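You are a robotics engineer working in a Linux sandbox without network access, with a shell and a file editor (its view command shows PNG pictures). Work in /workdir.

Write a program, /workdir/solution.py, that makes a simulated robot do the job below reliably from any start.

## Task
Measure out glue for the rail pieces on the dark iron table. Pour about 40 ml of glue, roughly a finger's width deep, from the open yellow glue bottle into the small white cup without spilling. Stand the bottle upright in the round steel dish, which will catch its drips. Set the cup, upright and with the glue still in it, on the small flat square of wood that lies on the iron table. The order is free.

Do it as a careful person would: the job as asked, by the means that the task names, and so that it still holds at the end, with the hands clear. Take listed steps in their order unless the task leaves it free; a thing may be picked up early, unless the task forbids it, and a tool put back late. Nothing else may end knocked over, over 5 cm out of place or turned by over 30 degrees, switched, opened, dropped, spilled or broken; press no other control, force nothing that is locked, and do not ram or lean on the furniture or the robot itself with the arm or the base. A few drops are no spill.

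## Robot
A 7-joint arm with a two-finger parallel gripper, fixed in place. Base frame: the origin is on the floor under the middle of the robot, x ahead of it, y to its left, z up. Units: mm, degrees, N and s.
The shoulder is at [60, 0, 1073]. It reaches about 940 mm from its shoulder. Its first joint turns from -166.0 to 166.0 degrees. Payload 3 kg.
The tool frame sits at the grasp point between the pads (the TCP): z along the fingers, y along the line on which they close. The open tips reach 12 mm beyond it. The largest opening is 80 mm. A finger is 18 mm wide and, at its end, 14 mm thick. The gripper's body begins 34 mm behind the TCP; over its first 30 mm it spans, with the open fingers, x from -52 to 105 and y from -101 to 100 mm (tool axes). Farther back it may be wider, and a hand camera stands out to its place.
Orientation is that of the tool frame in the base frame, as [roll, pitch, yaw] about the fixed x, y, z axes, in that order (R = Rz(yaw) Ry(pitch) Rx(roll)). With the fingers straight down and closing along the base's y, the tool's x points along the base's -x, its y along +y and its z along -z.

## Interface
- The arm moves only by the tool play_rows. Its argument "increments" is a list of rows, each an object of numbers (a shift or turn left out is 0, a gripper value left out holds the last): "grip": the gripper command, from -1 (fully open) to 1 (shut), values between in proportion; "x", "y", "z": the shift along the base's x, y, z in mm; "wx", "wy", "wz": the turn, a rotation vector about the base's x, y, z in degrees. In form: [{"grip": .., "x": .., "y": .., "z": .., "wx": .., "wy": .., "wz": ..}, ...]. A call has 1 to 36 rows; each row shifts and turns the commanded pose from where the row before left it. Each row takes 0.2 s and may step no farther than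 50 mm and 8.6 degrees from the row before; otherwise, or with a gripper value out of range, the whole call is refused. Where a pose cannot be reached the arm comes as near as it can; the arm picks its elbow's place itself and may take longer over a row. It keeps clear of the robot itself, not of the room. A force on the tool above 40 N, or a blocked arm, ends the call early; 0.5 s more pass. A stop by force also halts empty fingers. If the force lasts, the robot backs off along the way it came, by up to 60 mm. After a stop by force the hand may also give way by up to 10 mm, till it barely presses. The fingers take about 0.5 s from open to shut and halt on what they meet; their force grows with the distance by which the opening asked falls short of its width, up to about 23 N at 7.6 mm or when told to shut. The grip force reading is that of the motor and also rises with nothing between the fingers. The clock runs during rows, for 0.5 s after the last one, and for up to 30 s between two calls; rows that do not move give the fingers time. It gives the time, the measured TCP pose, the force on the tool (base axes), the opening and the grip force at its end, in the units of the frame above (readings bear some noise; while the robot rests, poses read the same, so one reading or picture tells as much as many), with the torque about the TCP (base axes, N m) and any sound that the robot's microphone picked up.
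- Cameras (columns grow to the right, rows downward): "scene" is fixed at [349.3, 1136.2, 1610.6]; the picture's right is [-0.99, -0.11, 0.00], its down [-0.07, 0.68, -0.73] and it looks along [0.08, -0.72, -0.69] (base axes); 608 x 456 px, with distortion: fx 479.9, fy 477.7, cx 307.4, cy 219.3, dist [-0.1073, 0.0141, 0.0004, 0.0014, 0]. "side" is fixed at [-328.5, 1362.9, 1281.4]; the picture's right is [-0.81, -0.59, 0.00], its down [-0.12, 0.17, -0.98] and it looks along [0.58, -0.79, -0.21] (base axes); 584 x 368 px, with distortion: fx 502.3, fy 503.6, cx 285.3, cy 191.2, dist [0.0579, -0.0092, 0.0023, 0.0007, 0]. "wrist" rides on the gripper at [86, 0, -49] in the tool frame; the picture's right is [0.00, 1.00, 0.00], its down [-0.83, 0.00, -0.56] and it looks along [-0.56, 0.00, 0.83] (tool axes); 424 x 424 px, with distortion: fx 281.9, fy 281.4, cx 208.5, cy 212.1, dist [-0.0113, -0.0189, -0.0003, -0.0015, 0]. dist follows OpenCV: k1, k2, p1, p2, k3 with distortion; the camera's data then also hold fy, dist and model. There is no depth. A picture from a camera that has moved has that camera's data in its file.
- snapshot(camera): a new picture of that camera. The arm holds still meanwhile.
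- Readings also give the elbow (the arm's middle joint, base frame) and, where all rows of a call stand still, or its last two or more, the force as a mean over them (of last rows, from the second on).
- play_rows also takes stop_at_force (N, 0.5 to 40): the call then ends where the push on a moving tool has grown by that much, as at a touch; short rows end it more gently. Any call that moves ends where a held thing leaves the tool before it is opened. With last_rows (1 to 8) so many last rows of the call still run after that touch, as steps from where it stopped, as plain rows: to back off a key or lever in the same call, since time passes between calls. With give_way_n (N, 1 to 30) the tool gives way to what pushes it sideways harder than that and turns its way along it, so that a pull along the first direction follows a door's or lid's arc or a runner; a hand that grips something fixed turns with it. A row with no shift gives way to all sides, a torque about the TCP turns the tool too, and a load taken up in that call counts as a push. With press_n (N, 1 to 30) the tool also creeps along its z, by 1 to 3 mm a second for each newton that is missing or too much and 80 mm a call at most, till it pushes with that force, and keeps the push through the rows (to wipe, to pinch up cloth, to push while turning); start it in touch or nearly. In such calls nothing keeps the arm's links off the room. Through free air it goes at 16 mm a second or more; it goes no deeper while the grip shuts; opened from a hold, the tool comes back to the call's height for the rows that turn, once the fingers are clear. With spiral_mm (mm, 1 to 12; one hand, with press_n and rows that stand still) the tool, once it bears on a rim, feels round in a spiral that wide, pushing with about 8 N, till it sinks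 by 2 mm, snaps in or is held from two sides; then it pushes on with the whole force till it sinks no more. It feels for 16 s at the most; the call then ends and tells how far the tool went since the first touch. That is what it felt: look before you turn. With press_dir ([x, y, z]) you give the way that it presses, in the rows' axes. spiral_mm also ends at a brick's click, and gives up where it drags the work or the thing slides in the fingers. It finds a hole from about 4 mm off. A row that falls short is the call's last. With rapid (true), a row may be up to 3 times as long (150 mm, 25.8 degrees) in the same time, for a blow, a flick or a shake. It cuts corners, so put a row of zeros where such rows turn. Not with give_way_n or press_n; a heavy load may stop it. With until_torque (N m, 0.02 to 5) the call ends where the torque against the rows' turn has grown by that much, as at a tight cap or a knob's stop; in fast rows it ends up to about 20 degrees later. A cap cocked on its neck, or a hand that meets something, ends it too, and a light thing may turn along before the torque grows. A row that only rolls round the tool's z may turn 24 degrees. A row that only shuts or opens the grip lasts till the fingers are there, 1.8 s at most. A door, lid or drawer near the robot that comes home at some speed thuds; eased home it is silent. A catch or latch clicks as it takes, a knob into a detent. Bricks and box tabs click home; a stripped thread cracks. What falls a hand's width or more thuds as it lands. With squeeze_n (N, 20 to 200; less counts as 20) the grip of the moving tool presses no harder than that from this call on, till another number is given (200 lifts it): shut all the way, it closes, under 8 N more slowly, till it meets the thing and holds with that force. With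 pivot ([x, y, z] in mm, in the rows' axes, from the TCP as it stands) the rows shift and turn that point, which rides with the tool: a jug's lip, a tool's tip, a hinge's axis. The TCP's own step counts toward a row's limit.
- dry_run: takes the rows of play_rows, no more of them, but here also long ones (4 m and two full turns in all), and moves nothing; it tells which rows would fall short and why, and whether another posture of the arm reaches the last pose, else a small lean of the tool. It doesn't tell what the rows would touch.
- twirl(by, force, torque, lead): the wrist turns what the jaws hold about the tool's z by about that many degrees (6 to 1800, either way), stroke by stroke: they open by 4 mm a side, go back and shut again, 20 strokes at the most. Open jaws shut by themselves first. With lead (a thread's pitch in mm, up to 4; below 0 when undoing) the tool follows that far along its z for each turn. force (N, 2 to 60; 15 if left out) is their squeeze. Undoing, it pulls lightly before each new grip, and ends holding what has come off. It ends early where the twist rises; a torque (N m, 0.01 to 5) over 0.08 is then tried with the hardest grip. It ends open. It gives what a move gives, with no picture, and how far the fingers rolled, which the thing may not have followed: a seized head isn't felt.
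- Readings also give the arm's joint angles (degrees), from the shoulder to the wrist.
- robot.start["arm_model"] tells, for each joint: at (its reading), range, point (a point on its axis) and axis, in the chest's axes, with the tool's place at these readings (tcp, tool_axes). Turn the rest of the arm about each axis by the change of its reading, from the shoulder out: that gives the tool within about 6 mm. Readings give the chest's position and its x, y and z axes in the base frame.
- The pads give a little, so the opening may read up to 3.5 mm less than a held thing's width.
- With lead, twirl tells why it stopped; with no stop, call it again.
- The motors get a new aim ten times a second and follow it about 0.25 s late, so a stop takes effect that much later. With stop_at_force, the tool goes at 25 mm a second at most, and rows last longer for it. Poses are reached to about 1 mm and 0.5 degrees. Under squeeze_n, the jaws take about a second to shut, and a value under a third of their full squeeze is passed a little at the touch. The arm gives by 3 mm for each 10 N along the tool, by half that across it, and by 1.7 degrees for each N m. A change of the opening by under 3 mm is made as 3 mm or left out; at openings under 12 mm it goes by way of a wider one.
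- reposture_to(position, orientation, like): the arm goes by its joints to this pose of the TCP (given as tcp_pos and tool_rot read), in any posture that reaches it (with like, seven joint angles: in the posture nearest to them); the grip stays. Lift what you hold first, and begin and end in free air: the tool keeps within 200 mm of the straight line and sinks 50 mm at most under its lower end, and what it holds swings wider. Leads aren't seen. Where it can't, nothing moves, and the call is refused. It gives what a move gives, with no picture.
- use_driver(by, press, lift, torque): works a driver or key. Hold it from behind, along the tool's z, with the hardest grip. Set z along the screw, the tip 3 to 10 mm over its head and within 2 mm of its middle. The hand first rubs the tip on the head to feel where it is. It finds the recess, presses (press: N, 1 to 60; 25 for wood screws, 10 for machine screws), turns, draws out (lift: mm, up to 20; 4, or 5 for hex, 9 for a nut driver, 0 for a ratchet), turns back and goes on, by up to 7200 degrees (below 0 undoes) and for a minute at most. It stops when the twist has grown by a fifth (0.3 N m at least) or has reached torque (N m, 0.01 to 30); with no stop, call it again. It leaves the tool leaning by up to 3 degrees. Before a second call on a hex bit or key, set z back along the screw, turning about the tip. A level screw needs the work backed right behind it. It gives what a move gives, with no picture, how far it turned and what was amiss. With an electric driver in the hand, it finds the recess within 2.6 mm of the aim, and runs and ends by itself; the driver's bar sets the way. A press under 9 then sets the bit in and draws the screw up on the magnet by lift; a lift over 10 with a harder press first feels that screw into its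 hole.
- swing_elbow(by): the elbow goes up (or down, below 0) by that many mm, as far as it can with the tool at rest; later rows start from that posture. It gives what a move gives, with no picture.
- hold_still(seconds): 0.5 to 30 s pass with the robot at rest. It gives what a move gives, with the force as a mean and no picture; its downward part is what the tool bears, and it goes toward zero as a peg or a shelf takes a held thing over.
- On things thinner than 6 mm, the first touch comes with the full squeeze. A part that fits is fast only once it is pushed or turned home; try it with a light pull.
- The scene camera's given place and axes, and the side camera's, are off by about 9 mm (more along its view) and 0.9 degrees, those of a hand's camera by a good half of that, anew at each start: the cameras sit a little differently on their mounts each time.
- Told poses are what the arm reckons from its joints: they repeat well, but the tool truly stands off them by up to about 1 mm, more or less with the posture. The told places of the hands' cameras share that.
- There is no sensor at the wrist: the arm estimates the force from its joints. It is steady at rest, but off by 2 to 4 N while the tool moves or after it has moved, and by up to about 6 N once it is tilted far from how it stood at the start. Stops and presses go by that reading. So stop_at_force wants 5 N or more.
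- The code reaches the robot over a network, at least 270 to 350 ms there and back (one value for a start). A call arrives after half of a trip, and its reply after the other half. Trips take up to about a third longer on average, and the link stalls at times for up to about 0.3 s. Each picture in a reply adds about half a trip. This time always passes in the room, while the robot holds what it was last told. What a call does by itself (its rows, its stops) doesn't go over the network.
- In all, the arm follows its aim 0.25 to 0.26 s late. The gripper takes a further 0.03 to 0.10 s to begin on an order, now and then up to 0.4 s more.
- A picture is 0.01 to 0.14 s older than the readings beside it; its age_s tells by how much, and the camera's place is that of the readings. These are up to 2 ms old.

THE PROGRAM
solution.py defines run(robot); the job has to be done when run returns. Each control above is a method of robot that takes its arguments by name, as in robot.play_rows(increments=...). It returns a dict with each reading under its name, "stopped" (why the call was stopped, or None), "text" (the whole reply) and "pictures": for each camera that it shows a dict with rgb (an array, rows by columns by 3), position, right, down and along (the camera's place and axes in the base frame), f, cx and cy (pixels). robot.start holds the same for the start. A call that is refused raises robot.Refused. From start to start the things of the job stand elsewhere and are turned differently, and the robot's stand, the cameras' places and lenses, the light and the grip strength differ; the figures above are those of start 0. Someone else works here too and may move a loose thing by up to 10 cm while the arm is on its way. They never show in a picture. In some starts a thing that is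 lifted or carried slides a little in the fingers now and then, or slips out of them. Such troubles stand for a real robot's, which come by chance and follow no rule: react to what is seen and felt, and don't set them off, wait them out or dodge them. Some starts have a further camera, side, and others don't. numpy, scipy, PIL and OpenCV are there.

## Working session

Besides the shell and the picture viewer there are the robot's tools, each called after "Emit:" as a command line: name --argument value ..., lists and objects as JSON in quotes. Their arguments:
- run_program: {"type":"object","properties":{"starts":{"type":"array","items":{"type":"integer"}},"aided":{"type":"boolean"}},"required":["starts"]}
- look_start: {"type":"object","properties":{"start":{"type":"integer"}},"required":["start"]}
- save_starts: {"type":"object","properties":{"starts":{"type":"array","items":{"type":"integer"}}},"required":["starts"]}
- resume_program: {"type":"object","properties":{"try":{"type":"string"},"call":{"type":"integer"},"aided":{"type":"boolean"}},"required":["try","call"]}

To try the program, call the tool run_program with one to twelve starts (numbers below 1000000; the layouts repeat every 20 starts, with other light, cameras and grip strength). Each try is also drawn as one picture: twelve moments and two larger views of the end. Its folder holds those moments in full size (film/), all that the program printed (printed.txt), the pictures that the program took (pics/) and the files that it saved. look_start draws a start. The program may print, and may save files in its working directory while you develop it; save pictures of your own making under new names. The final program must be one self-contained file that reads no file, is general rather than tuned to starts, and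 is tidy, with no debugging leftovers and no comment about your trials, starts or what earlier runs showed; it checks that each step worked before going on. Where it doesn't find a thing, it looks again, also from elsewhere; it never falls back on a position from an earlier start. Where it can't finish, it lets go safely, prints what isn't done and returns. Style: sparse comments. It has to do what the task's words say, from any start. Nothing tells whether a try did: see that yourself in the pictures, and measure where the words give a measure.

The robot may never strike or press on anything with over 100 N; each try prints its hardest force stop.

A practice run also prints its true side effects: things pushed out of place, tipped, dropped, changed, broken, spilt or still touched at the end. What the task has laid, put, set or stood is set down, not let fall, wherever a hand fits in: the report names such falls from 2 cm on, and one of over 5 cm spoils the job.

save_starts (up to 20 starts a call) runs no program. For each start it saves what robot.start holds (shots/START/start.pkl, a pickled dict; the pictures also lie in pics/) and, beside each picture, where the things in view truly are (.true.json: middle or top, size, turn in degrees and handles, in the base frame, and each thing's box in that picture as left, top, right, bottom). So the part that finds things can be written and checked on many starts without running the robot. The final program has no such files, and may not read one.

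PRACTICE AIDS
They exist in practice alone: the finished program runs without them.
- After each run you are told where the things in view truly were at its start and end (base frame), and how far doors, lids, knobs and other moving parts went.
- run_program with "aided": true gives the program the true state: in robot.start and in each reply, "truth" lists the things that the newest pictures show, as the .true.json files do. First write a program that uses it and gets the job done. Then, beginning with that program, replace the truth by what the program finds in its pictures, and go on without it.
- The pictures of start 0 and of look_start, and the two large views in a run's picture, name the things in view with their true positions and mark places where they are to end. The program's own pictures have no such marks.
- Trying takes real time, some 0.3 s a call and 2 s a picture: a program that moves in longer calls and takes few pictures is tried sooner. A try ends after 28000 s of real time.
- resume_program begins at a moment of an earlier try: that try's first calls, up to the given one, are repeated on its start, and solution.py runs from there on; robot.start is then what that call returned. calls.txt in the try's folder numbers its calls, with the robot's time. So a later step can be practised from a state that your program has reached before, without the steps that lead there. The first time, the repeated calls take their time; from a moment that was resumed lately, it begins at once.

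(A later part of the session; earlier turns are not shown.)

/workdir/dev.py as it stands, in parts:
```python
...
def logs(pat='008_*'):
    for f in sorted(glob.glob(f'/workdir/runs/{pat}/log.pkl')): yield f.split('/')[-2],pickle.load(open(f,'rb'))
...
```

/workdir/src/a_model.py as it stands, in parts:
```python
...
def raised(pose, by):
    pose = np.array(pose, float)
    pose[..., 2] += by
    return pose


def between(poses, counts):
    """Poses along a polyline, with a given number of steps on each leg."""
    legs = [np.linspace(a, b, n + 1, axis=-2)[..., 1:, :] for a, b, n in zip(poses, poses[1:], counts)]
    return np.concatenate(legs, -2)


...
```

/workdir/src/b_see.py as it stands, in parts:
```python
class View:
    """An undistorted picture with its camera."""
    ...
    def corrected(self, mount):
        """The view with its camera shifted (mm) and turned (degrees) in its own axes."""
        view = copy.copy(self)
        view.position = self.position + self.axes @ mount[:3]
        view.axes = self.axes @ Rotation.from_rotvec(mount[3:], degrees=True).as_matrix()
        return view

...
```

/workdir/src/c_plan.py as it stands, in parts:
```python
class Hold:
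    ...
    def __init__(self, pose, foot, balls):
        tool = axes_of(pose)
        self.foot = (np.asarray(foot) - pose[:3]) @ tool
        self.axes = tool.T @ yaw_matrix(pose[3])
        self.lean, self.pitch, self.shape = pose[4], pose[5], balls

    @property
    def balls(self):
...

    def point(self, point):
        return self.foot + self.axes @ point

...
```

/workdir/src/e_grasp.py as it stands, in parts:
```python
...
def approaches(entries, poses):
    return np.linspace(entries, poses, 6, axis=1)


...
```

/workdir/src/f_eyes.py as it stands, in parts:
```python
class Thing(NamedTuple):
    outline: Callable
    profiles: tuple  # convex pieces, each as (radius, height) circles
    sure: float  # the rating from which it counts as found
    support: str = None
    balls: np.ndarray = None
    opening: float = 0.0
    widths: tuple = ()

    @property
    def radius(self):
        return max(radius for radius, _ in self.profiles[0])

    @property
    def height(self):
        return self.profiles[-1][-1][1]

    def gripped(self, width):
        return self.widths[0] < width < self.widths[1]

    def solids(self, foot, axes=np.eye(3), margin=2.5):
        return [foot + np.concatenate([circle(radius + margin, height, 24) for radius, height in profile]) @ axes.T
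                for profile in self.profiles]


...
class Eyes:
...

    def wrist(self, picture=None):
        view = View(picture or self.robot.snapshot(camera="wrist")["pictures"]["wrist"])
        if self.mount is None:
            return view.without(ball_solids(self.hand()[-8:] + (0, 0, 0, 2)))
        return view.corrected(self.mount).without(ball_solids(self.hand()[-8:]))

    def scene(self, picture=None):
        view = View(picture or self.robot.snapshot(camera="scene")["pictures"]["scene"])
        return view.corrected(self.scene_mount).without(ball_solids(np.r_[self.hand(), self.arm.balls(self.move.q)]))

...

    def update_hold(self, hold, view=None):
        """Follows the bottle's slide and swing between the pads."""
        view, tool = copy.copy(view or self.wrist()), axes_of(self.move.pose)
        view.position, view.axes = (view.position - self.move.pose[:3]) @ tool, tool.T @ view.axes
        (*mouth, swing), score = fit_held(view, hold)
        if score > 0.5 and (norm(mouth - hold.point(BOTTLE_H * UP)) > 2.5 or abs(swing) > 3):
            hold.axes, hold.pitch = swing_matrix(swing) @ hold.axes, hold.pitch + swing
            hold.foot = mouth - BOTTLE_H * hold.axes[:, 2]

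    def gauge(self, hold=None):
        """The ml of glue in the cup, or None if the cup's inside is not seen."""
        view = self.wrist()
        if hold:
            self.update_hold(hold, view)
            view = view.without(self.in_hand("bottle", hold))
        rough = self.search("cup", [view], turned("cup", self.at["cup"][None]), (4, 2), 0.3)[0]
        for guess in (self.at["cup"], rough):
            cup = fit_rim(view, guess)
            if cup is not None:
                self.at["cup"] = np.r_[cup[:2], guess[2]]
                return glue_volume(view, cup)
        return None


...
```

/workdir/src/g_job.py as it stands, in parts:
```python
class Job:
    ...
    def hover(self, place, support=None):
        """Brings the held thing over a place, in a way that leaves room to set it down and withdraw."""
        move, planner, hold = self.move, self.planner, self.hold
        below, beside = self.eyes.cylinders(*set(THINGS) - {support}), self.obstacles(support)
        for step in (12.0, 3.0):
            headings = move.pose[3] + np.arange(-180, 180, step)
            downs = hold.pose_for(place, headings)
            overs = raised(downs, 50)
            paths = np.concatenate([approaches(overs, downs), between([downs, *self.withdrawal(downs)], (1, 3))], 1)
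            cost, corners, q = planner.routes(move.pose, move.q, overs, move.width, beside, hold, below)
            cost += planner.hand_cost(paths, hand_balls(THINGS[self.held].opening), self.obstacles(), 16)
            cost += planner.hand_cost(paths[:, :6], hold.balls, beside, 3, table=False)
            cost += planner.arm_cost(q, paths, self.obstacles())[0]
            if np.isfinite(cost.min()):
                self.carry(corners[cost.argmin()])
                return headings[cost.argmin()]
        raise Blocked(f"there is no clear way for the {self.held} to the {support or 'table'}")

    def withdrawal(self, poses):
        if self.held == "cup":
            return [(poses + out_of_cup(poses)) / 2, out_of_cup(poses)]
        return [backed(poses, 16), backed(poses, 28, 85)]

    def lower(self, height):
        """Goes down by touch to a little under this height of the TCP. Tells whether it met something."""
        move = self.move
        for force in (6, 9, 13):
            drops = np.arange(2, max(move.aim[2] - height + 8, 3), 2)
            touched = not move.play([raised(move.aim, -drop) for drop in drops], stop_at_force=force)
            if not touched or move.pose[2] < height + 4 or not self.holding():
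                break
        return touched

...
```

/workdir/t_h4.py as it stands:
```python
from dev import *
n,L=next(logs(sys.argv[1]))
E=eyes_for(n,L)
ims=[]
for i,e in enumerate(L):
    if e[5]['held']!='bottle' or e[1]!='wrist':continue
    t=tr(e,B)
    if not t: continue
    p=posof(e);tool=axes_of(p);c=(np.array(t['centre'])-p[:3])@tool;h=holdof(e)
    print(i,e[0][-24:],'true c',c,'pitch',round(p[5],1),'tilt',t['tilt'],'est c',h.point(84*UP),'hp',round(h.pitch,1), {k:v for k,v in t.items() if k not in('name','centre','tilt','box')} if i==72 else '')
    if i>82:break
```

```bash
cd /workdir && python - <<'EOF'
def sub(f,*pairs):
    s=open(f).read()
    for a,b in pairs:
        assert s.count(a)==1,(f,a,s.count(a))
        s=s.replace(a,b)
    open(f,'w').write(s)
sub('src/f_eyes.py',
('''    def wrist(self, picture=None):
        view = View(picture or self.robot.snapshot(camera="wrist")["pictures"]["wrist"])
''','''    def snapshot(self, camera):
        return self.robot.snapshot(camera=camera)["pictures"][camera]

    def wrist(self, picture=None):
        view = View(picture or self.snapshot("wrist"))
'''),
('''View(picture or self.robot.snapshot(camera="scene")["pictures"]["scene"])''','''View(picture or self.snapshot("scene"))'''),
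('''    def update_hold(self, hold, view=None):''','''    def update_hold(self, hold, picture=None):'''),
('''copy.copy(view or self.wrist()), axes_of''','''View(picture or self.snapshot("wrist")).corrected(self.mount), axes_of'''),
('''        view = self.wrist()
        if hold:
            self.update_hold(hold, view)
''','''        picture = self.snapshot("wrist")
        view = self.wrist(picture)
        if hold:
            self.update_hold(hold, picture)
'''))
sub('src/c_plan.py',
('''pose[4], pose[5], balls
''','''pose[4], pose[5], balls
        self.first_height = self.height
'''),
('''    def point(self, point):''','''    @property
    def slide(self):
        """How far the thing seems to have slid down since it was gripped."""
        return max(0.0, self.height - self.first_height)

    def point(self, point):'''))
sub('src/g_job.py',
('''            paths = np.concatenate([approaches(overs, downs), between([downs, *self.withdrawal(downs)], (1, 3))], 1)
''','''            leaving = between([downs, raised(downs, -hold.slide), *self.withdrawal(downs)], (1, 1, 3))
            paths = np.concatenate([approaches(overs, downs), leaving], 1)
'''),
('''    def lower(self, height):
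        """Goes down by touch to a little under this height of the TCP. Tells whether it met something."""
''','''    def lower(self, height):
        """Goes down by touch to this height of the TCP, and on by what it may be off. Tells whether it touched."""
'''),
('''max(move.aim[2] - height + 8, 3)''','''max(move.aim[2] - height + 8 + self.hold.slide, 3)'''))
EOF
grep -n "self.lower\|copy\." src/*.py; grep -n "Hold(" *.py src/*.py | grep -v keep | head
```

```text
src/b_see.py:20:        view = copy.copy(self)
src/b_see.py:27:        view = copy.copy(self)
src/g_job.py:216:        stands = self.lower(down[2]) and move.pose[2] < down[2] + 17
src/g_job.py:231:        self.lower(self.hold.pose_for(place, 0)[2])
src/g_job.py:390:                self.lower(TABLE + NECK_H + 10)
exp1.py:23:    H=Hold(M.pose,cup,CUP_BALLS)
exp1.py:42:    H=Hold(M.pose,bottle,BOTTLE_BALLS)
exp2.py:57:    H=Hold(M.pose,cup,CUP_BALLS);M.go(P.lift_off(M.pose,4,cyl(B,D,Wd),H),12);snap('cupoff')
exp2.py:83:        H=Hold(M.pose,bottle,BOTTLE_BALLS)
solution.py:1221:        self.held, self.hold = name, Hold(move.pose, at[name], THINGS[name].balls)
t_held.py:9:        H=Hold([0,0,0,0,0,14.],np.zeros(3),BOTTLE_BALLS) if 0 else Hold(np.array([0,0,0,0,0,14.]),np.array([3,0,-100.]),BOTTLE_BALLS)
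src/g_job.py:144:        self.held, self.hold = name, Hold(move.pose, at[name], THINGS[name].balls)
```

```bash
cd /workdir && rm -f held.pkl && cat src/*.py > keep_029.py && awk 'length>120' keep_029.py; cat z_dump.py; cat src/*.py z_log.py > solution.py && rm -rf runs/*/pics && python -c "import solution"
```

```text
def dump(j):
    global cup_grips
    cg=cup_grips
    def cup_grips(c):
        w,k=cg(c);return w,k+20*(w[:,-1,5]>45)
    j.take('cup');m=j.move
    m.go(raised(m.pose,60),12);m.go(raised(m.pose,200))
    p=m.pose.copy();p[5]=max(p[5]-40,5);m.play(m.eased(p,42,7.5))
    s=-1 if m.q[6]>0 else 1
    ax=axes_of(m.pose)[:,2]
    r=m.call('play_rows',increments=[dict(zip(('wx','wy','wz'),map(float,s*ax*7.5))) for _ in range(22)])
    m.wait(25);j.eyes.wrist()
_work=Job.work
def work(s):
    _work(s);print('Done',round(s.poured,1));dump(s)
Job.work=work
```

Emit:
run_program --starts '[506,302,114,210]' --aided true

```text
start 506: the program ran to its end; ended at 187 s after 130 calls; force stops 0; side effects: none; picture: runs/028_start506/film.png
truly, at the start (base frame, mm): glue bottle middle [867.0, 372.0, 944.0], turned 154.0 degrees; glue cup middle [427.0, 498.0, 886.0], turned 74.0 degrees; steel parts dish middle [588.0, 550.0, 881.0], turned 90.0 degrees; rail offcut middle [472.0, 375.0, 870.0], turned 63.0 degrees
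truly, at the end (base frame, mm): glue bottle middle [588.0, 553.0, 958.0], turned -174.0 degrees; glue cup middle [472.0, 377.0, 906.0], turned 75.0 degrees; steel parts dish middle [588.0, 550.0, 881.0], turned 90.0 degrees; rail offcut middle [472.0, 375.0, 870.0], turned 63.0 degrees; red nozzle cover middle [720.0, 173.0, 907.0], turned 90.0 degrees; fence middle [749.0, 256.0, 891.0], slid to 0.0 (shut -920.0, open 570.0); fence lock lever middle [247.0, 256.0, 777.0], turned to -0.0 degrees (shut 0.0, open 75.0); oil jar lid middle [735.0, 565.0, 865.0], turned 90.0 degrees
truly, parts that move: upper right bar clamp tail stop slides from -337 (shut) to 180 (open) mm: 0 at the start, 0 to 0 on the way, 0 at the end; fence slides from -920 (shut) to 570 (open) mm: 0 at the start, 0 to 0 on the way, 0 at the end; upper right bar clamp pull pin slides from 0 (shut) to 7 (open) mm: -0 at the start, -0 to -0 on the way, -0 at the end; middle bar clamp pull pin slides from 0 (shut) to 7 (open) mm: -0 at the start, -0 to -0 on the way, -0 at the end; fence lock lever turns from 0 (shut) to 75 (open) degrees: -0 at the start, -0 to -0 on the way, -0 at the end; middle bar clamp tail stop slides from -337 (shut) to 180 (open) mm: 0 at the start, 0 to 0 on the way, 0 at the end
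Done, with about 39 ml in the cup.

start 302: the program ran to its end; ended at 202 s after 146 calls; force stops 0; side effects: none; picture: runs/028_start302/film.png
truly, at the start (base frame, mm): glue bottle middle [848.0, 370.0, 944.0], turned -179.0 degrees; glue cup middle [635.0, 406.0, 886.0], turned -64.0 degrees; steel parts dish middle [542.0, 595.0, 881.0], turned 87.0 degrees; rail offcut middle [443.0, 421.0, 870.0], turned -101.0 degrees; red nozzle cover middle [670.0, 173.0, 907.0], turned 90.0 degrees; nozzle cap middle [670.0, 173.0, 886.0], turned 90.0 degrees; fence middle [699.0, 256.0, 891.0], slid to 0.0 (shut -920.0, open 570.0)
truly, at the end (base frame, mm): glue bottle middle [541.0, 595.0, 958.0], turned -144.0 degrees; glue cup middle [444.0, 424.0, 906.0], turned -62.0 degrees; steel parts dish middle [542.0, 595.0, 881.0], turned 87.0 degrees; rail offcut middle [443.0, 421.0, 870.0], turned -101.0 degrees; fence middle [699.0, 256.0, 891.0], slid to 0.0 (shut -920.0, open 570.0); fence lock lever middle [197.0, 256.0, 777.0], turned to -0.0 degrees (shut 0.0, open 75.0); oil jar lid middle [685.0, 565.0, 865.0], turned 90.0 degrees; jar of finishing oil middle [780.0, 575.0, 903.0], turned 90.0 degrees; wax sponge middle [600.0, 730.0, 876.0]; oil brush middle [745.0, 650.0, 868.0], turned 178.0 degrees; upper right bar clamp pull pin middle [873.0, 464.0, 934.0], slid to -0.0 (shut 0.0, open 7.0); upper right bar clamp tail stop middle [882.0, 464.0, 986.0], slid to 0.0 (shut -337.0, open 180.0)
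truly, parts that move: fence slides from -920 (shut) to 570 (open) mm: 0 at the start, 0 to 0 on the way, 0 at the end; upper right bar clamp tail stop slides from -337 (shut) to 180 (open) mm: 0 at the start, 0 to 0 on the way, 0 at the end; upper right bar clamp pull pin slides from 0 (shut) to 7 (open) mm: -0 at the start, -0 to -0 on the way, -0 at the end; middle bar clamp pull pin slides from 0 (shut) to 7 (open) mm: -0 at the start, -0 to -0 on the way, -0 at the end; fence lock lever turns from 0 (shut) to 75 (open) degrees: -0 at the start, -0 to -0 on the way, -0 at the end; middle bar clamp tail stop slides from -337 (shut) to 180 (open) mm: 0 at the start, 0 to 0 on the way, 0 at the end; right bar clamp pull pin slides from 0 (shut) to 7 (open) mm: -0 at the start, -0 to -0 on the way, -0 at the end; right bar clamp tail stop slides from -337 (shut) to 180 (open) mm: 0 at the start, 0 to 0 on the way, 0 at the end
Done, with about 39 ml in the cup.

start 114: the program ran to its end; ended at 259 s after 205 calls; force stops 0; side effects: spilled 90 ml or g; something was spilt; picture: runs/028_start114/film.png
truly, at the start (base frame, mm): glue bottle middle [764.0, 154.0, 944.0], turned 124.0 degrees; glue cup middle [677.0, 434.0, 886.0], turned 21.0 degrees; steel parts dish middle [500.0, 570.0, 881.0], turned 90.0 degrees; rail offcut middle [501.0, 369.0, 870.0], turned 15.0 degrees; red nozzle cover middle [670.0, 173.0, 907.0], turned 90.0 degrees; fence middle [699.0, 256.0, 891.0], slid to 0.0 (shut -920.0, open 570.0)
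truly, at the end (base frame, mm): glue bottle middle [497.0, 565.0, 958.0], turned -123.0 degrees; glue cup middle [497.0, 372.0, 906.0], turned 51.0 degrees; steel parts dish middle [500.0, 570.0, 881.0], turned 90.0 degrees; rail offcut middle [501.0, 369.0, 870.0], turned 15.0 degrees; red nozzle cover middle [670.0, 173.0, 907.0], turned 90.0 degrees; fence middle [699.0, 256.0, 891.0], slid to -0.0 (shut -920.0, open 570.0); oil jar lid middle [685.0, 565.0, 865.0], turned 90.0 degrees; fence lock lever middle [197.0, 256.0, 777.0], turned to -0.0 degrees (shut 0.0, open 75.0); upper right bar clamp pull pin middle [873.0, 464.0, 934.0], slid to -0.0 (shut 0.0, open 7.0); jar of finishing oil middle [780.0, 575.0, 903.0], turned 90.0 degrees; upper right bar clamp tail stop middle [882.0, 464.0, 986.0], slid to 0.0 (shut -337.0, open 180.0); middle bar clamp pull pin middle [873.0, 52.0, 964.0], slid to -0.0 (shut 0.0, open 7.0); middle bar clamp tail stop middle [882.0, 52.0, 912.0], slid to 0.0 (shut -337.0, open 180.0); oil brush middle [745.0, 650.0, 868.0], turned 178.0 degrees
truly, parts that move: fence slides from -920 (shut) to 570 (open) mm: 0 at the start, 0 to 0 on the way, -0 at the end; upper right bar clamp tail stop slides from -337 (shut) to 180 (open) mm: 0 at the start, 0 to 0 on the way, 0 at the end; upper right bar clamp pull pin slides from 0 (shut) to 7 (open) mm: -0 at the start, -0 to -0 on the way, -0 at the end; middle bar clamp pull pin slides from 0 (shut) to 7 (open) mm: -0 at the start, -0 to -0 on the way, -0 at the end; middle bar clamp tail stop slides from -337 (shut) to 180 (open) mm: 0 at the start, 0 to 0 on the way, 0 at the end; fence lock lever turns from 0 (shut) to 75 (open) degrees: -0 at the start, -0 to -0 on the way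, -0 at the end; right bar clamp pull pin slides from 0 (shut) to 7 (open) mm: -0 at the start, -0 to -0 on the way, -0 at the end; right bar clamp tail stop slides from -337 (shut) to 180 (open) mm: 0 at the start, 0 to 0 on the way, 0 at the end
Done, with about 46 ml in the cup.

start 210: the program ran to its end; ended at 180 s after 140 calls; force stops 0; side effects: none; picture: runs/028_start210/film.png
truly, at the start (base frame, mm): glue bottle middle [694.0, -248.0, 944.0], turned -100.0 degrees; glue cup middle [659.0, -69.0, 886.0], turned 154.0 degrees; steel parts dish middle [721.0, 109.0, 881.0], turned 29.0 degrees; rail offcut middle [554.0, 49.0, 870.0], turned -30.0 degrees
truly, at the end (base frame, mm): glue bottle middle [719.0, 112.0, 958.0], turned -99.0 degrees; glue cup middle [553.0, 53.0, 906.0], turned 156.0 degrees; steel parts dish middle [721.0, 109.0, 881.0], turned 29.0 degrees; rail offcut middle [554.0, 49.0, 870.0], turned -30.0 degrees; fence lock lever middle [285.0, 6.0, 777.0], turned to -0.0 degrees (shut 0.0, open 75.0); wax sponge middle [905.0, 56.0, 876.0]; oil jar lid middle [849.0, -120.0, 865.0], turned 45.0 degrees
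truly, parts that move: upper right bar clamp tail stop slides from -337 (shut) to 180 (open) mm: 0 at the start, 0 to 0 on the way, 0 at the end; fence slides from -920 (shut) to 570 (open) mm: 0 at the start, 0 to 0 on the way, 0 at the end; upper right bar clamp pull pin slides from 0 (shut) to 7 (open) mm: -0 at the start, -0 to -0 on the way, -0 at the end; middle bar clamp pull pin slides from 0 (shut) to 7 (open) mm: -0 at the start, -0 to -0 on the way, -0 at the end; middle bar clamp tail stop slides from -337 (shut) to 180 (open) mm: 0 at the start, 0 to 0 on the way, 0 at the end; fence lock lever turns from 0 (shut) to 75 (open) degrees: -0 at the start, -0 to -0 on the way, -0 at the end
Done, with about 48 ml in the cup.
```

```bash
cd /workdir && cut -c1-200 runs/028_start114/out.txt; python t_h4.py 028_start114 | cut -c1-150 | head -0
```

```text
   seek 5 b[-1. -1.  0.] c[-1.  0.  0.] d[-0.  1.  0.] w[0. 0. 0.] True
23.3 put cup [ 600.  238. 1224. -109.   -0.   68.] 80.1 0.1
23.3 take cup [ 600.  238. 1224. -109.   -0.   68.] 80.1 0.1
   rev {} b[-1. -1.  0.] c[-1.  0.  0.] d[-0.  1.  0.] w[0. 0. 0.]
   36.8 92.0 1.0 
   38.7 79.5 1.0 
   40.6 67.0 1.0 
   42.7 54.7 1.0 
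   44.7 42.2 1.0 
   46.6 42.9 1.0 
48.6 hover wood [640. 436. 915.  88.  -8.  55.] 5.0 29.7
53.3 set_down wood [467. 356. 972. 112.  -9.  55.] 5.0 30.1
   rev {} b[-1. -1.  0.] d[-0.  1.  0.] w[0. 0. 0.]
   rev {} b[-1. -1.  0.] d[-0.  1.  0.] w[0. 0. 0.]
   stop 62.7 stopped in row 19: the force on the tool changed by as much  [468.9, 356.3, 922.2] 5.0 [-2.3, 0.4, 1.1]
   rev {} b[-1. -1.  0.] d[-0.  1.  0.] w[0. 0. 0.]
   rev {} b[-1. -1.  0.] c[ 1. -2.  0.] d[-0.  1.  0.] w[0. 0. 0.]
67.5 pour [472. 330. 984. 112.  -8.  55.] 40.0 0.1
67.5 take bottle [472. 330. 984. 112.  -8.  55.] 40.0 0.1
   rev {'b': 1} b[-1. -2.  0.] c[ 1. -2.  0.] d[-0.  1.  0.] w[0. 0. 0.]
   76.5 139.8 1.0 
   78.5 130.2 1.0 
   80.4 120.8 1.0 
   82.4 110.7 1.0 
   84.4 101.1 1.0 
   86.6 101.3 1.0 
   hold [-97.5   0.7  27.8] 13.9
   rev {} c[ 1. -2.  0.] d[-0.  1.  0.] w[0. 0. 0.]
   103.3 50.0 -1.0
103.3 trickle [ 547.  319. 1047.  132.    1.   64.] 61.3 30.0
   103.3 50.0 -1.0
   106.1 52.0 -1.0
   107.9 54.0 -1.0
   110.0 56.0 -1.0
   111.7 58.0 -1.0
   113.6 59.8 0.0
   115.4 61.6 0.0
   117.3 63.3 0.0
   119.1 64.9 0.0
   120.9 66.4 0.0
   122.8 67.9 0.0
   124.6 69.3 0.0
   126.4 70.6 0.0
   128.2 71.9 0.0
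   130.0 73.1 0.0
   131.8 74.3 0.0
   133.8 75.5 0.0
   hold [-84.4   1.5  60.1] 33.9
   135.6 76.6 0.0
   hold [-81.3   2.5  60.5] 34.7
   138.3 58.5 0.0
   140.1 59.6 0.0
   142.0 61.4 0.0
   143.7 63.1 0.0
   145.6 64.7 0.0
   147.4 66.2 0.0
   hold [-87.    1.3  56.4] 33.0
   149.2 67.7 0.0
   151.2 70.8 0.0
   153.2 72.0 5.5
   hold [-81.2   2.9  55.7] 33.0
   155.0 73.3 14.7
   156.9 74.5 16.2
   158.7 75.6 15.0
   160.6 76.7 15.0
   162.4 77.8 15.0
   164.2 78.8 15.0
   hold [-83.6   1.5  60.3] 34.6
   166.0 79.9 15.0
   167.9 79.2 18.6
   169.7 80.2 23.5
   171.6 81.2 31.7
   hold [-79.2   3.3  61. ] 35.5
   177.9 71.2 43.7
   177.9 70.3 44.6
   177.9 70.3 43.7
184.7 put bottle [ 564.  298. 1062.  132.    0.   36.] 61.0 28.3
184.7 hover dish [ 564.  298. 1062.  132.    0.   36.] 61.0 28.3
   MOVED glue cup [500.0, 371.0, 906.0] [497.0, 372.0, 906.0] 0 190.3
   hold [-101.3    2.    77.4] 36.4
190.3 set_down dish [ 501.  567. 1025.  132.    1.   35.] 61.0 28.7
   rev {} c[ 4. -2.  0.] d[-0.  1.  0.] w[0. 0. 0.]
   rev {} c[ 4. -2.  0.] d[-0.  1.  0.] w[0. 0. 0.]
   stop 199.7 stopped in row 12: the force on the tool changed by as much  [500.7, 568.8, 1014.6] 61.0 [-2.6, 1.3, -1.9]
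   stop 201.2 stopped in row 3: the force on the tool changed by as much a [501.2, 569.0, 1014.5] 61.0 [-2.5, -1.0, 0.1]
   stop 203.3 stopped in row 6: the force on the tool changed by as much a [501.6, 569.2, 1014.2] 60.8 [-1.9, -1.1, 0.2]
   rev {} c[ 4. -2.  0.] d[-0.  1.  0.] w[0. 0. 0.]
   rev {'b': 32} b[ 0. -1.  0.] c[ 4. -2.  0.] d[-0.  1.  0.] w[0. 0. 0.]
208.5 put bottle [ 516.  552. 1116.  132.    1.   37.] 79.8 0.2
208.5 take bottle [ 516.  552. 1116.  132.    1.   37.] 79.8 0.2
   rev {'b': 4} b[1. 2. 0.] c[ 4. -2.  0.] d[-0.  1.  0.] w[0. 0. 0.]
   216.6 153.3 1.0 
   218.5 143.4 1.0 
   220.3 133.6 1.0 
   222.3 123.9 1.0 
   224.2 114.3 1.0 
   226.5 114.3 1.0 
   hold [-94.7   0.9  30.3] 16.1
228.6 hover dish [524. 550. 987.  71.   0.  14.] 61.9 29.5
232.9 set_down dish [ 498.  568. 1026.   71.   -0.   16.] 61.9 30.4
   rev {} c[ 4. -2.  0.] d[-0.  1.  0.] w[0. 0. 0.]
   rev {} c[ 4. -2.  0.] d[-0.  1.  0.] w[0. 0. 0.]
   stop 243.1 stopped in row 19: the force on the tool changed by as much  [498.1, 567.4, 975.1] 61.9 [-1.6, 1.0, 1.9]
   rev {} c[ 4. -2.  0.] d[-0.  1.  0.] w[0. 0. 0.]
   rev {'b': 5} b[1. 1. 0.] c[ 4. -2.  0.] d[-0.  1.  0.] w[0. 0. 0.]
248.3 inspect bottle [ 489.  542. 1067.   71.   -0.   16.] 80.1 0.1
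   rev {'b': 2} b[0. 3. 0.] c[ 4. -2.  0.] d[-0.  1.  0.] w[0. 0. 0.]
252.4 inspect cup [ 521.  448. 1138.  100.    0.   34.] 80.1 0.0
   rev {'c': 4} b[0. 3. 0.] c[1. 0. 0.] d[-0.  1.  0.] w[0. 0. 0.]
   255.9 0.0 44.6
   255.9 0.0 43.7
   255.9 0.0 43.7
Done, with about 46 ml in the cup.
```

View /workdir/runs/028_start114/film.png

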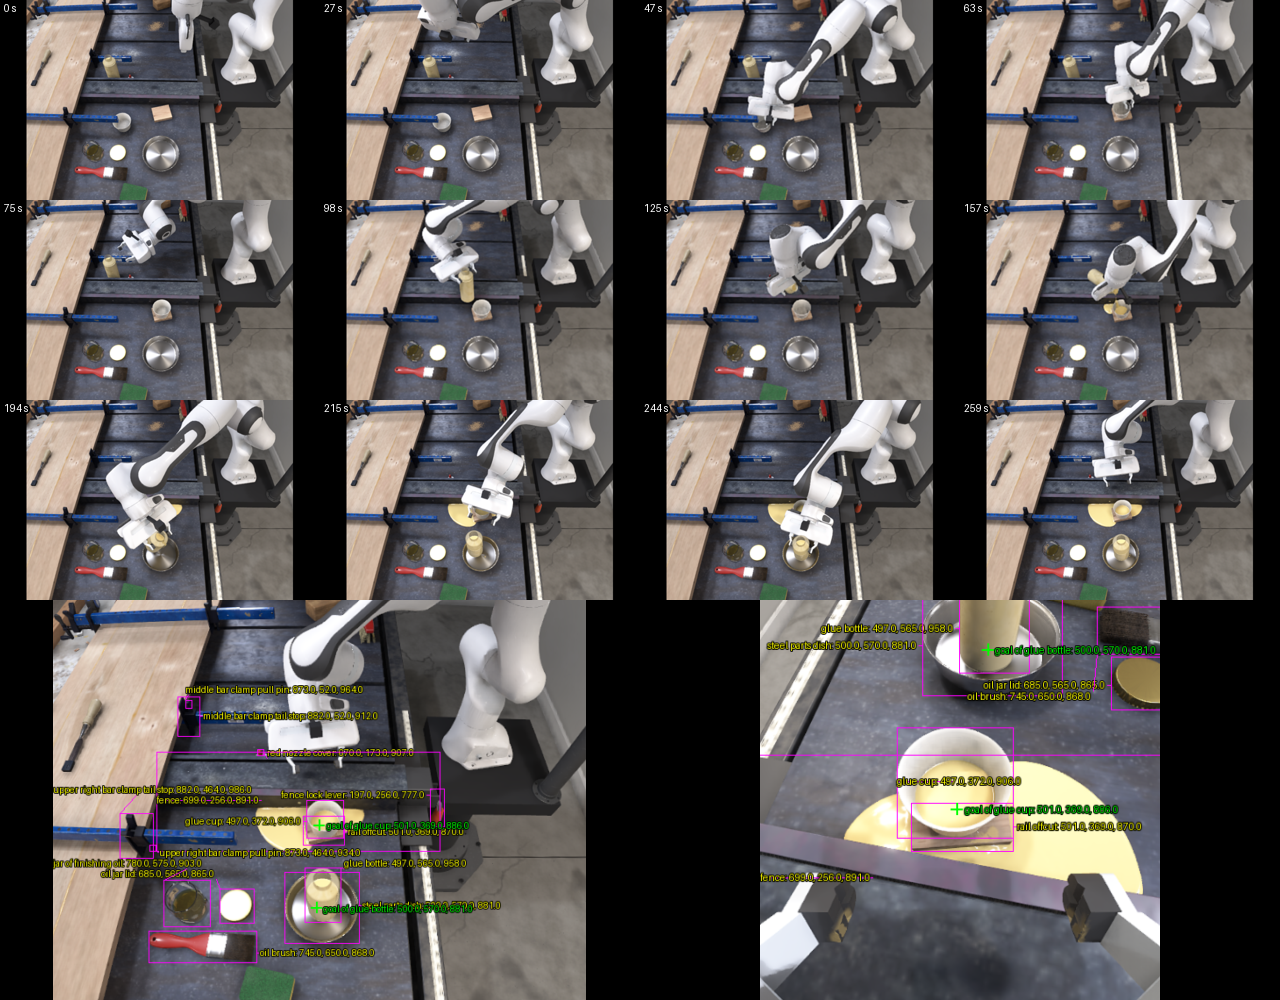

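```bash
cd /workdir && sed -i 's/if i>82:break/pass/' t_h4.py && python t_h4.py 028_start114 | cut -c1-130 | awk 'NR>15'; cat > t_fr.py <<'EOF'
from dev import *
n,L=next(logs(sys.argv[1]));ims=[]
for i in map(int,sys.argv[2:]):
    im=L[i][2]['rgb'][:,:,::-1].copy();im=cv2.resize(im,(380,380));cv2.putText(im,str(i),(5,20),0,.7,(0,0,255),2);ims.append(im)
while len(ims)%4: ims.append(0*ims[0])
cv2.imwrite('h5.png',np.vstack([np.hstack(ims[k:k+4]) for k in range(0,len(ims),4)]))
EOF
python t_fr.py 028_start114 34 38 50 51 52 53 56 59 61 62 64 70
```

```text
46 trickle/gauge/gauge true c [-52.4   4.4  16.2] pitch 83.3 tilt 60 est c [-15.9   0.2   7.6] hp 13.9 
47 trickle/gauge/gauge true c [-52.7   4.1  16.7] pitch 84.6 tilt 60 est c [-15.9   0.2   7.6] hp 13.9 
48 trickle/gauge/gauge true c [-52.3   4.4  17.5] pitch 86.1 tilt 61 est c [-15.9   0.2   7.6] hp 13.9 
49 trickle/gauge/gauge true c [-52.1   3.9  18.3] pitch 87.3 tilt 62 est c [-15.9   0.2   7.6] hp 13.9 
50 trickle/gauge/gauge true c [-51.4   4.   17.8] pitch 88.5 tilt 63 est c [-15.9   0.2   7.6] hp 13.9 
51 trickle/gauge/gauge true c [-52.3   3.6  18.4] pitch 89.8 tilt 63 est c [-15.9   0.2   7.6] hp 13.9 
52 trickle/gauge/gauge true c [-52.2   4.1  18.9] pitch 90.9 tilt 64 est c [-15.9   0.2   7.6] hp 13.9 
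53 trickle/gauge/gauge true c [-51.3   3.6  21.9] pitch 92.4 tilt 63 est c [-14.7   1.1  13.3] hp 33.9 
54 trickle/gauge/gauge true c [-50.4   3.6  21.3] pitch 94.2 tilt 64 est c [-12.3   2.   12.6] hp 34.7 
55 trickle/gauge/gauge true c [-51.    2.8  21.2] pitch 96.0 tilt 66 est c [-12.3   2.   12.6] hp 34.7 
56 trickle/gauge/gauge true c [-50.6   3.3  21.9] pitch 97.7 tilt 68 est c [-12.3   2.   12.6] hp 34.7 
57 trickle/gauge/gauge true c [-50.7   3.6  22.4] pitch 99.3 tilt 69 est c [-12.3   2.   12.6] hp 34.7 
58 trickle/gauge/gauge true c [-50.7   3.3  21.2] pitch 100.9 tilt 71 est c [-12.3   2.   12.6] hp 34.7 
59 trickle/gauge/gauge true c [-50.3   3.8  20.7] pitch 102.3 tilt 73 est c [-12.3   2.   12.6] hp 34.7 
60 trickle/gauge/gauge true c [-50.7   3.8  20.8] pitch 103.8 tilt 74 est c [-16.5   0.9  10.6] hp 33.0 
61 trickle/gauge/gauge true c [-50.3   3.5  22.2] pitch 105.0 tilt 75 est c [-16.5   0.9  10.6] hp 33.0 
62 trickle/gauge/gauge true c [-50.4   3.5  21.7] pitch 106.2 tilt 76 est c [-16.5   0.9  10.6] hp 33.0 
63 trickle/gauge/gauge true c [-50.6   3.2  22.2] pitch 107.6 tilt 78 est c [-10.8   2.5  10. ] hp 33.0 
64 trickle/gauge/gauge true c [-50.9   3.1  21.2] pitch 108.5 tilt 79 est c [-10.8   2.5  10. ] hp 33.0 
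65 trickle/gauge/gauge true c [-50.6   2.9  21.5] pitch 109.9 tilt 80 est c [-10.8   2.5  10. ] hp 33.0 
66 trickle/gauge/gauge true c [-50.8   3.1  21. ] pitch 110.8 tilt 81 est c [-10.8   2.5  10. ] hp 33.0 
67 trickle/gauge/gauge true c [-51.2   3.2  21.7] pitch 111.8 tilt 82 est c [-10.8   2.5  10. ] hp 33.0 
68 trickle/gauge/gauge true c [-51.    3.5  21.6] pitch 113.0 tilt 83 est c [-10.8   2.5  10. ] hp 33.0 
69 trickle/gauge/gauge true c [-50.7   3.7  21.5] pitch 114.0 tilt 84 est c [-14.5   1.1  12.6] hp 34.6 
70 trickle/gauge/gauge true c [-51.    3.1  21.5] pitch 115.0 tilt 85 est c [-14.5   1.1  12.6] hp 34.6 
71 trickle/gauge/gauge true c [-50.3   3.5  21.7] pitch 115.8 tilt 86 est c [-14.5   1.1  12.6] hp 34.6 
72 pour/gauge/gauge true c [-51.1   3.4  22.3] pitch 106.0 tilt 76 est c [-14.5   1.1  12.6] hp 34.6 {'size': [64.0, 64.0, 168.0],
73 pour/gauge/gauge true c [-51.1   3.4  22.3] pitch 106.0 tilt 76 est c [-10.8   2.9  12.3] hp 35.5 
74 pour/gauge/gauge true c [-51.1   3.4  22.3] pitch 106.0 tilt 76 est c [-10.8   2.9  12.3] hp 35.5 
75 put/carry/check_hold true c [-53.7   3.1  16.3] pitch 35.5 tilt 13 est c [-10.8   2.9  12.3] hp 35.5 
76 put/set_down/settled true c [-54.5   2.6  15.4] pitch 36.4 tilt 15 est c [-33.7   1.6  27.6] hp 36.4 
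78 put/set_down/settled true c [-53.1   2.6  16.1] pitch 36.6 tilt 14 est c [-33.7   1.6  27.6] hp 36.4 
80 put/set_down true c [-51.8   2.3  17.9] pitch 36.7 tilt 12 est c [-33.7   1.6  27.6] hp 36.4 
92 put/take/check_hold true c [-16.1  -0.2   5.1] pitch 13.8 tilt 0 est c [-15.   -0.3   7.4] hp 13.6 
93 put/carry/check_hold true c [-14.3  -0.2   5.7] pitch 15.9 tilt 2 est c [-14.    0.9   6.9] hp 16.1 
94 put/set_down/settled true c [-15.5  -0.    5.3] pitch 15.9 tilt 2 est c [-14.    0.9   6.9] hp 16.1 
96 put/set_down/settled true c [-14.8  -0.6   4.6] pitch 15.9 tilt 2 est c [-14.    0.9   6.9] hp 16.1 
98 put/set_down true c [-15.3  -0.3   4.9] pitch 15.8 tilt 2 est c [-14.    0.9   6.9] hp 16.1 
```

View /workdir/h5.png

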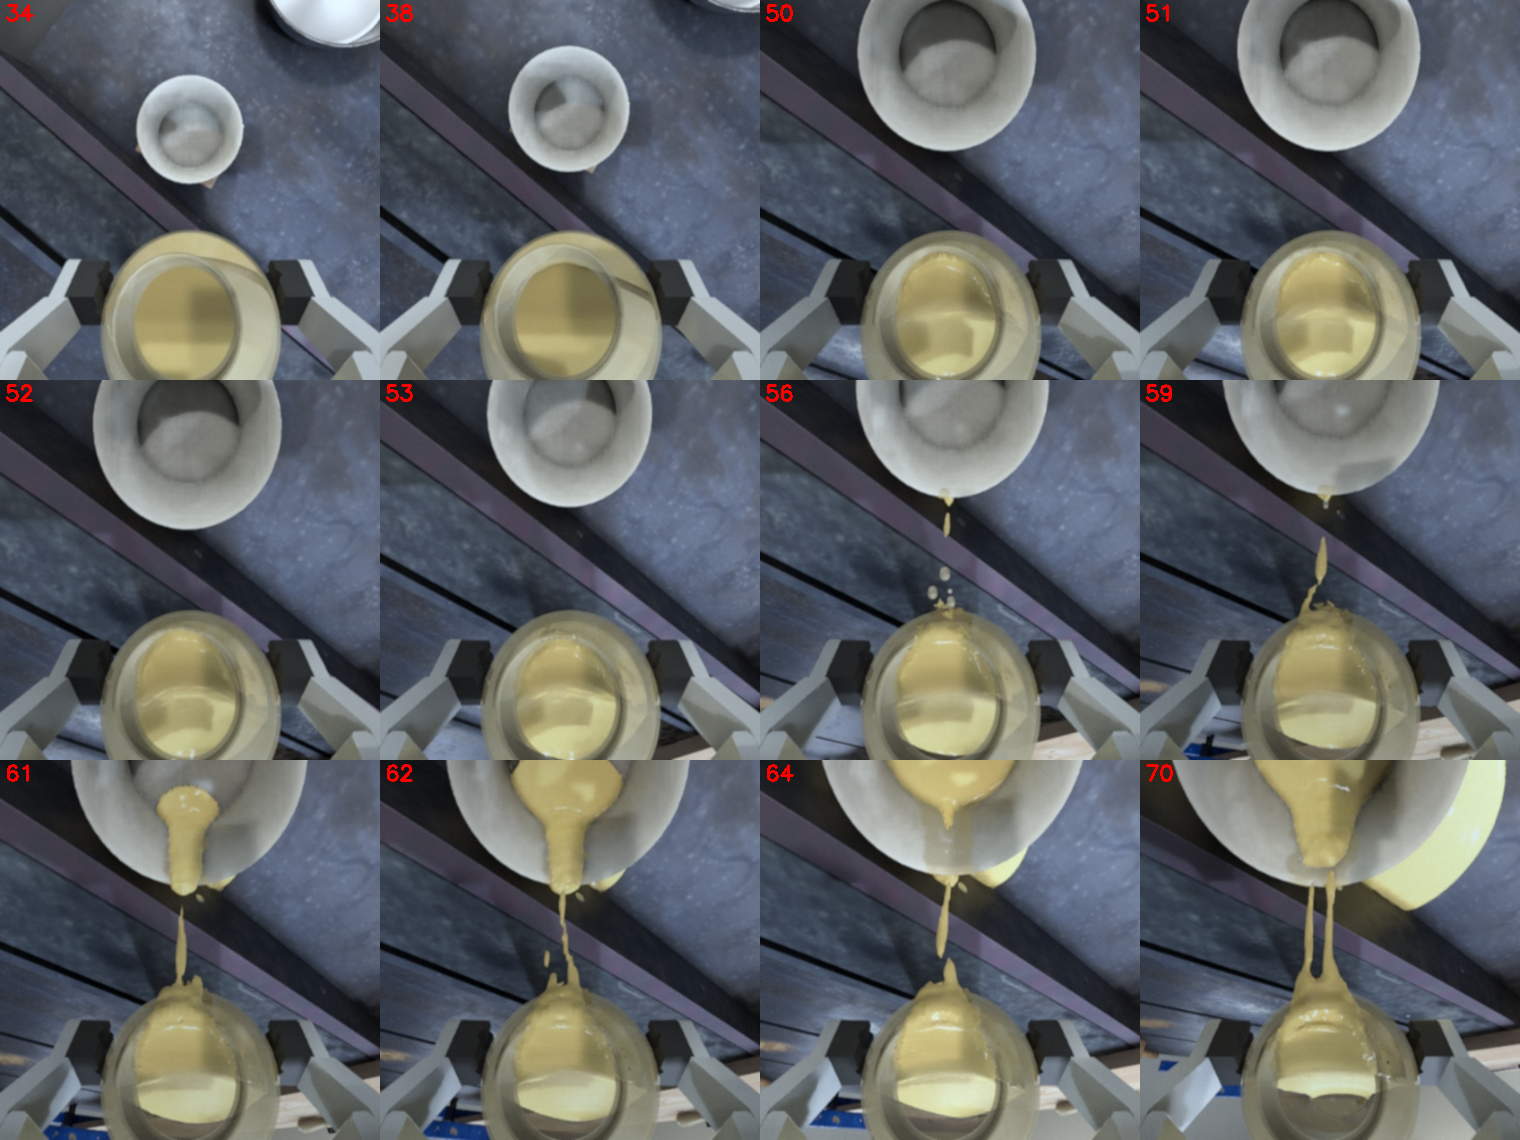

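```bash
cd /workdir && python t_h4.py 028_start114 | cut -c1-130 | awk 'NR<=8';python t_fr.py 028_start114 29 30 31 32 33 34 75 76; grep -n "slid\|slip" /dev/null; python - <<'EOF'
from dev import *
n,L=next(logs('028_start114'))
for i in range(28,36): print(i,L[i][0],L[i][1],L[i][3]['time_s'],L[i][3]['width'],L[i][3]['grasp_force'],L[i][3]['contact_force'],L[i][3]['tcp_pos'])
EOF
```

```text
30 pour/take/check_hold true c [-15.2  -0.1   9.9] pitch 13.9 tilt 0 est c [-15.9   0.2   7.6] hp 13.9 
31 pour/carry/check_hold true c [-52.4   6.3  15.7] pitch 14.7 tilt 10 est c [-15.9   0.2   7.6] hp 13.9 
32 pour/settled true c [-52.4   6.3  15.7] pitch 14.7 tilt 10 est c [-15.9   0.2   7.6] hp 13.9 
34 pour/gauge/gauge true c [-50.9   5.2  20.7] pitch 63.6 tilt 35 est c [-15.9   0.2   7.6] hp 13.9 
35 trickle/gauge/gauge true c [-50.9   5.2  20.7] pitch 63.6 tilt 35 est c [-15.9   0.2   7.6] hp 13.9 
36 trickle/gauge/gauge true c [-50.4   4.9  21.7] pitch 66.3 tilt 37 est c [-15.9   0.2   7.6] hp 13.9 
37 trickle/gauge/gauge true c [-51.1   5.2  18. ] pitch 68.0 tilt 42 est c [-15.9   0.2   7.6] hp 13.9 
38 trickle/gauge/gauge true c [-51.8   4.3  17.5] pitch 70.3 tilt 46 est c [-15.9   0.2   7.6] hp 13.9 
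28 pour/take/close_in wrist 84.4 80.1 0.1 [-2.6, 3.8, 5.1] [759.5, 150.1, 961.1]
29 pour/take/close_in wrist 86.6 61.9 29.8 [-2.2, 3.3, 4.1] [759.4, 150.2, 961.3]
30 pour/take/check_hold wrist 88.7 61.9 29.5 [-2.6, 1.3, 0.6] [759.0, 149.7, 974.1]
31 pour/carry/check_hold wrist 98.0 61.6 30.0 [-1.0, -2.2, 14.2] [564.9, 297.7, 1063.7]
32 pour/settled wrist 98.0 61.6 30.0 [-1.0, -2.2, 14.2] [564.9, 297.7, 1063.7]
33 pour/settled scene 98.0 61.6 30.0 [-1.0, -2.2, 14.2] [564.9, 297.7, 1063.7]
34 pour/gauge/gauge wrist 103.3 61.3 30.0 [-2.1, -0.8, -5.6] [547.2, 319.0, 1047.2]
35 trickle/gauge/gauge wrist 103.3 61.3 30.0 [-2.1, -0.8, -5.6] [547.2, 319.0, 1047.2]
```

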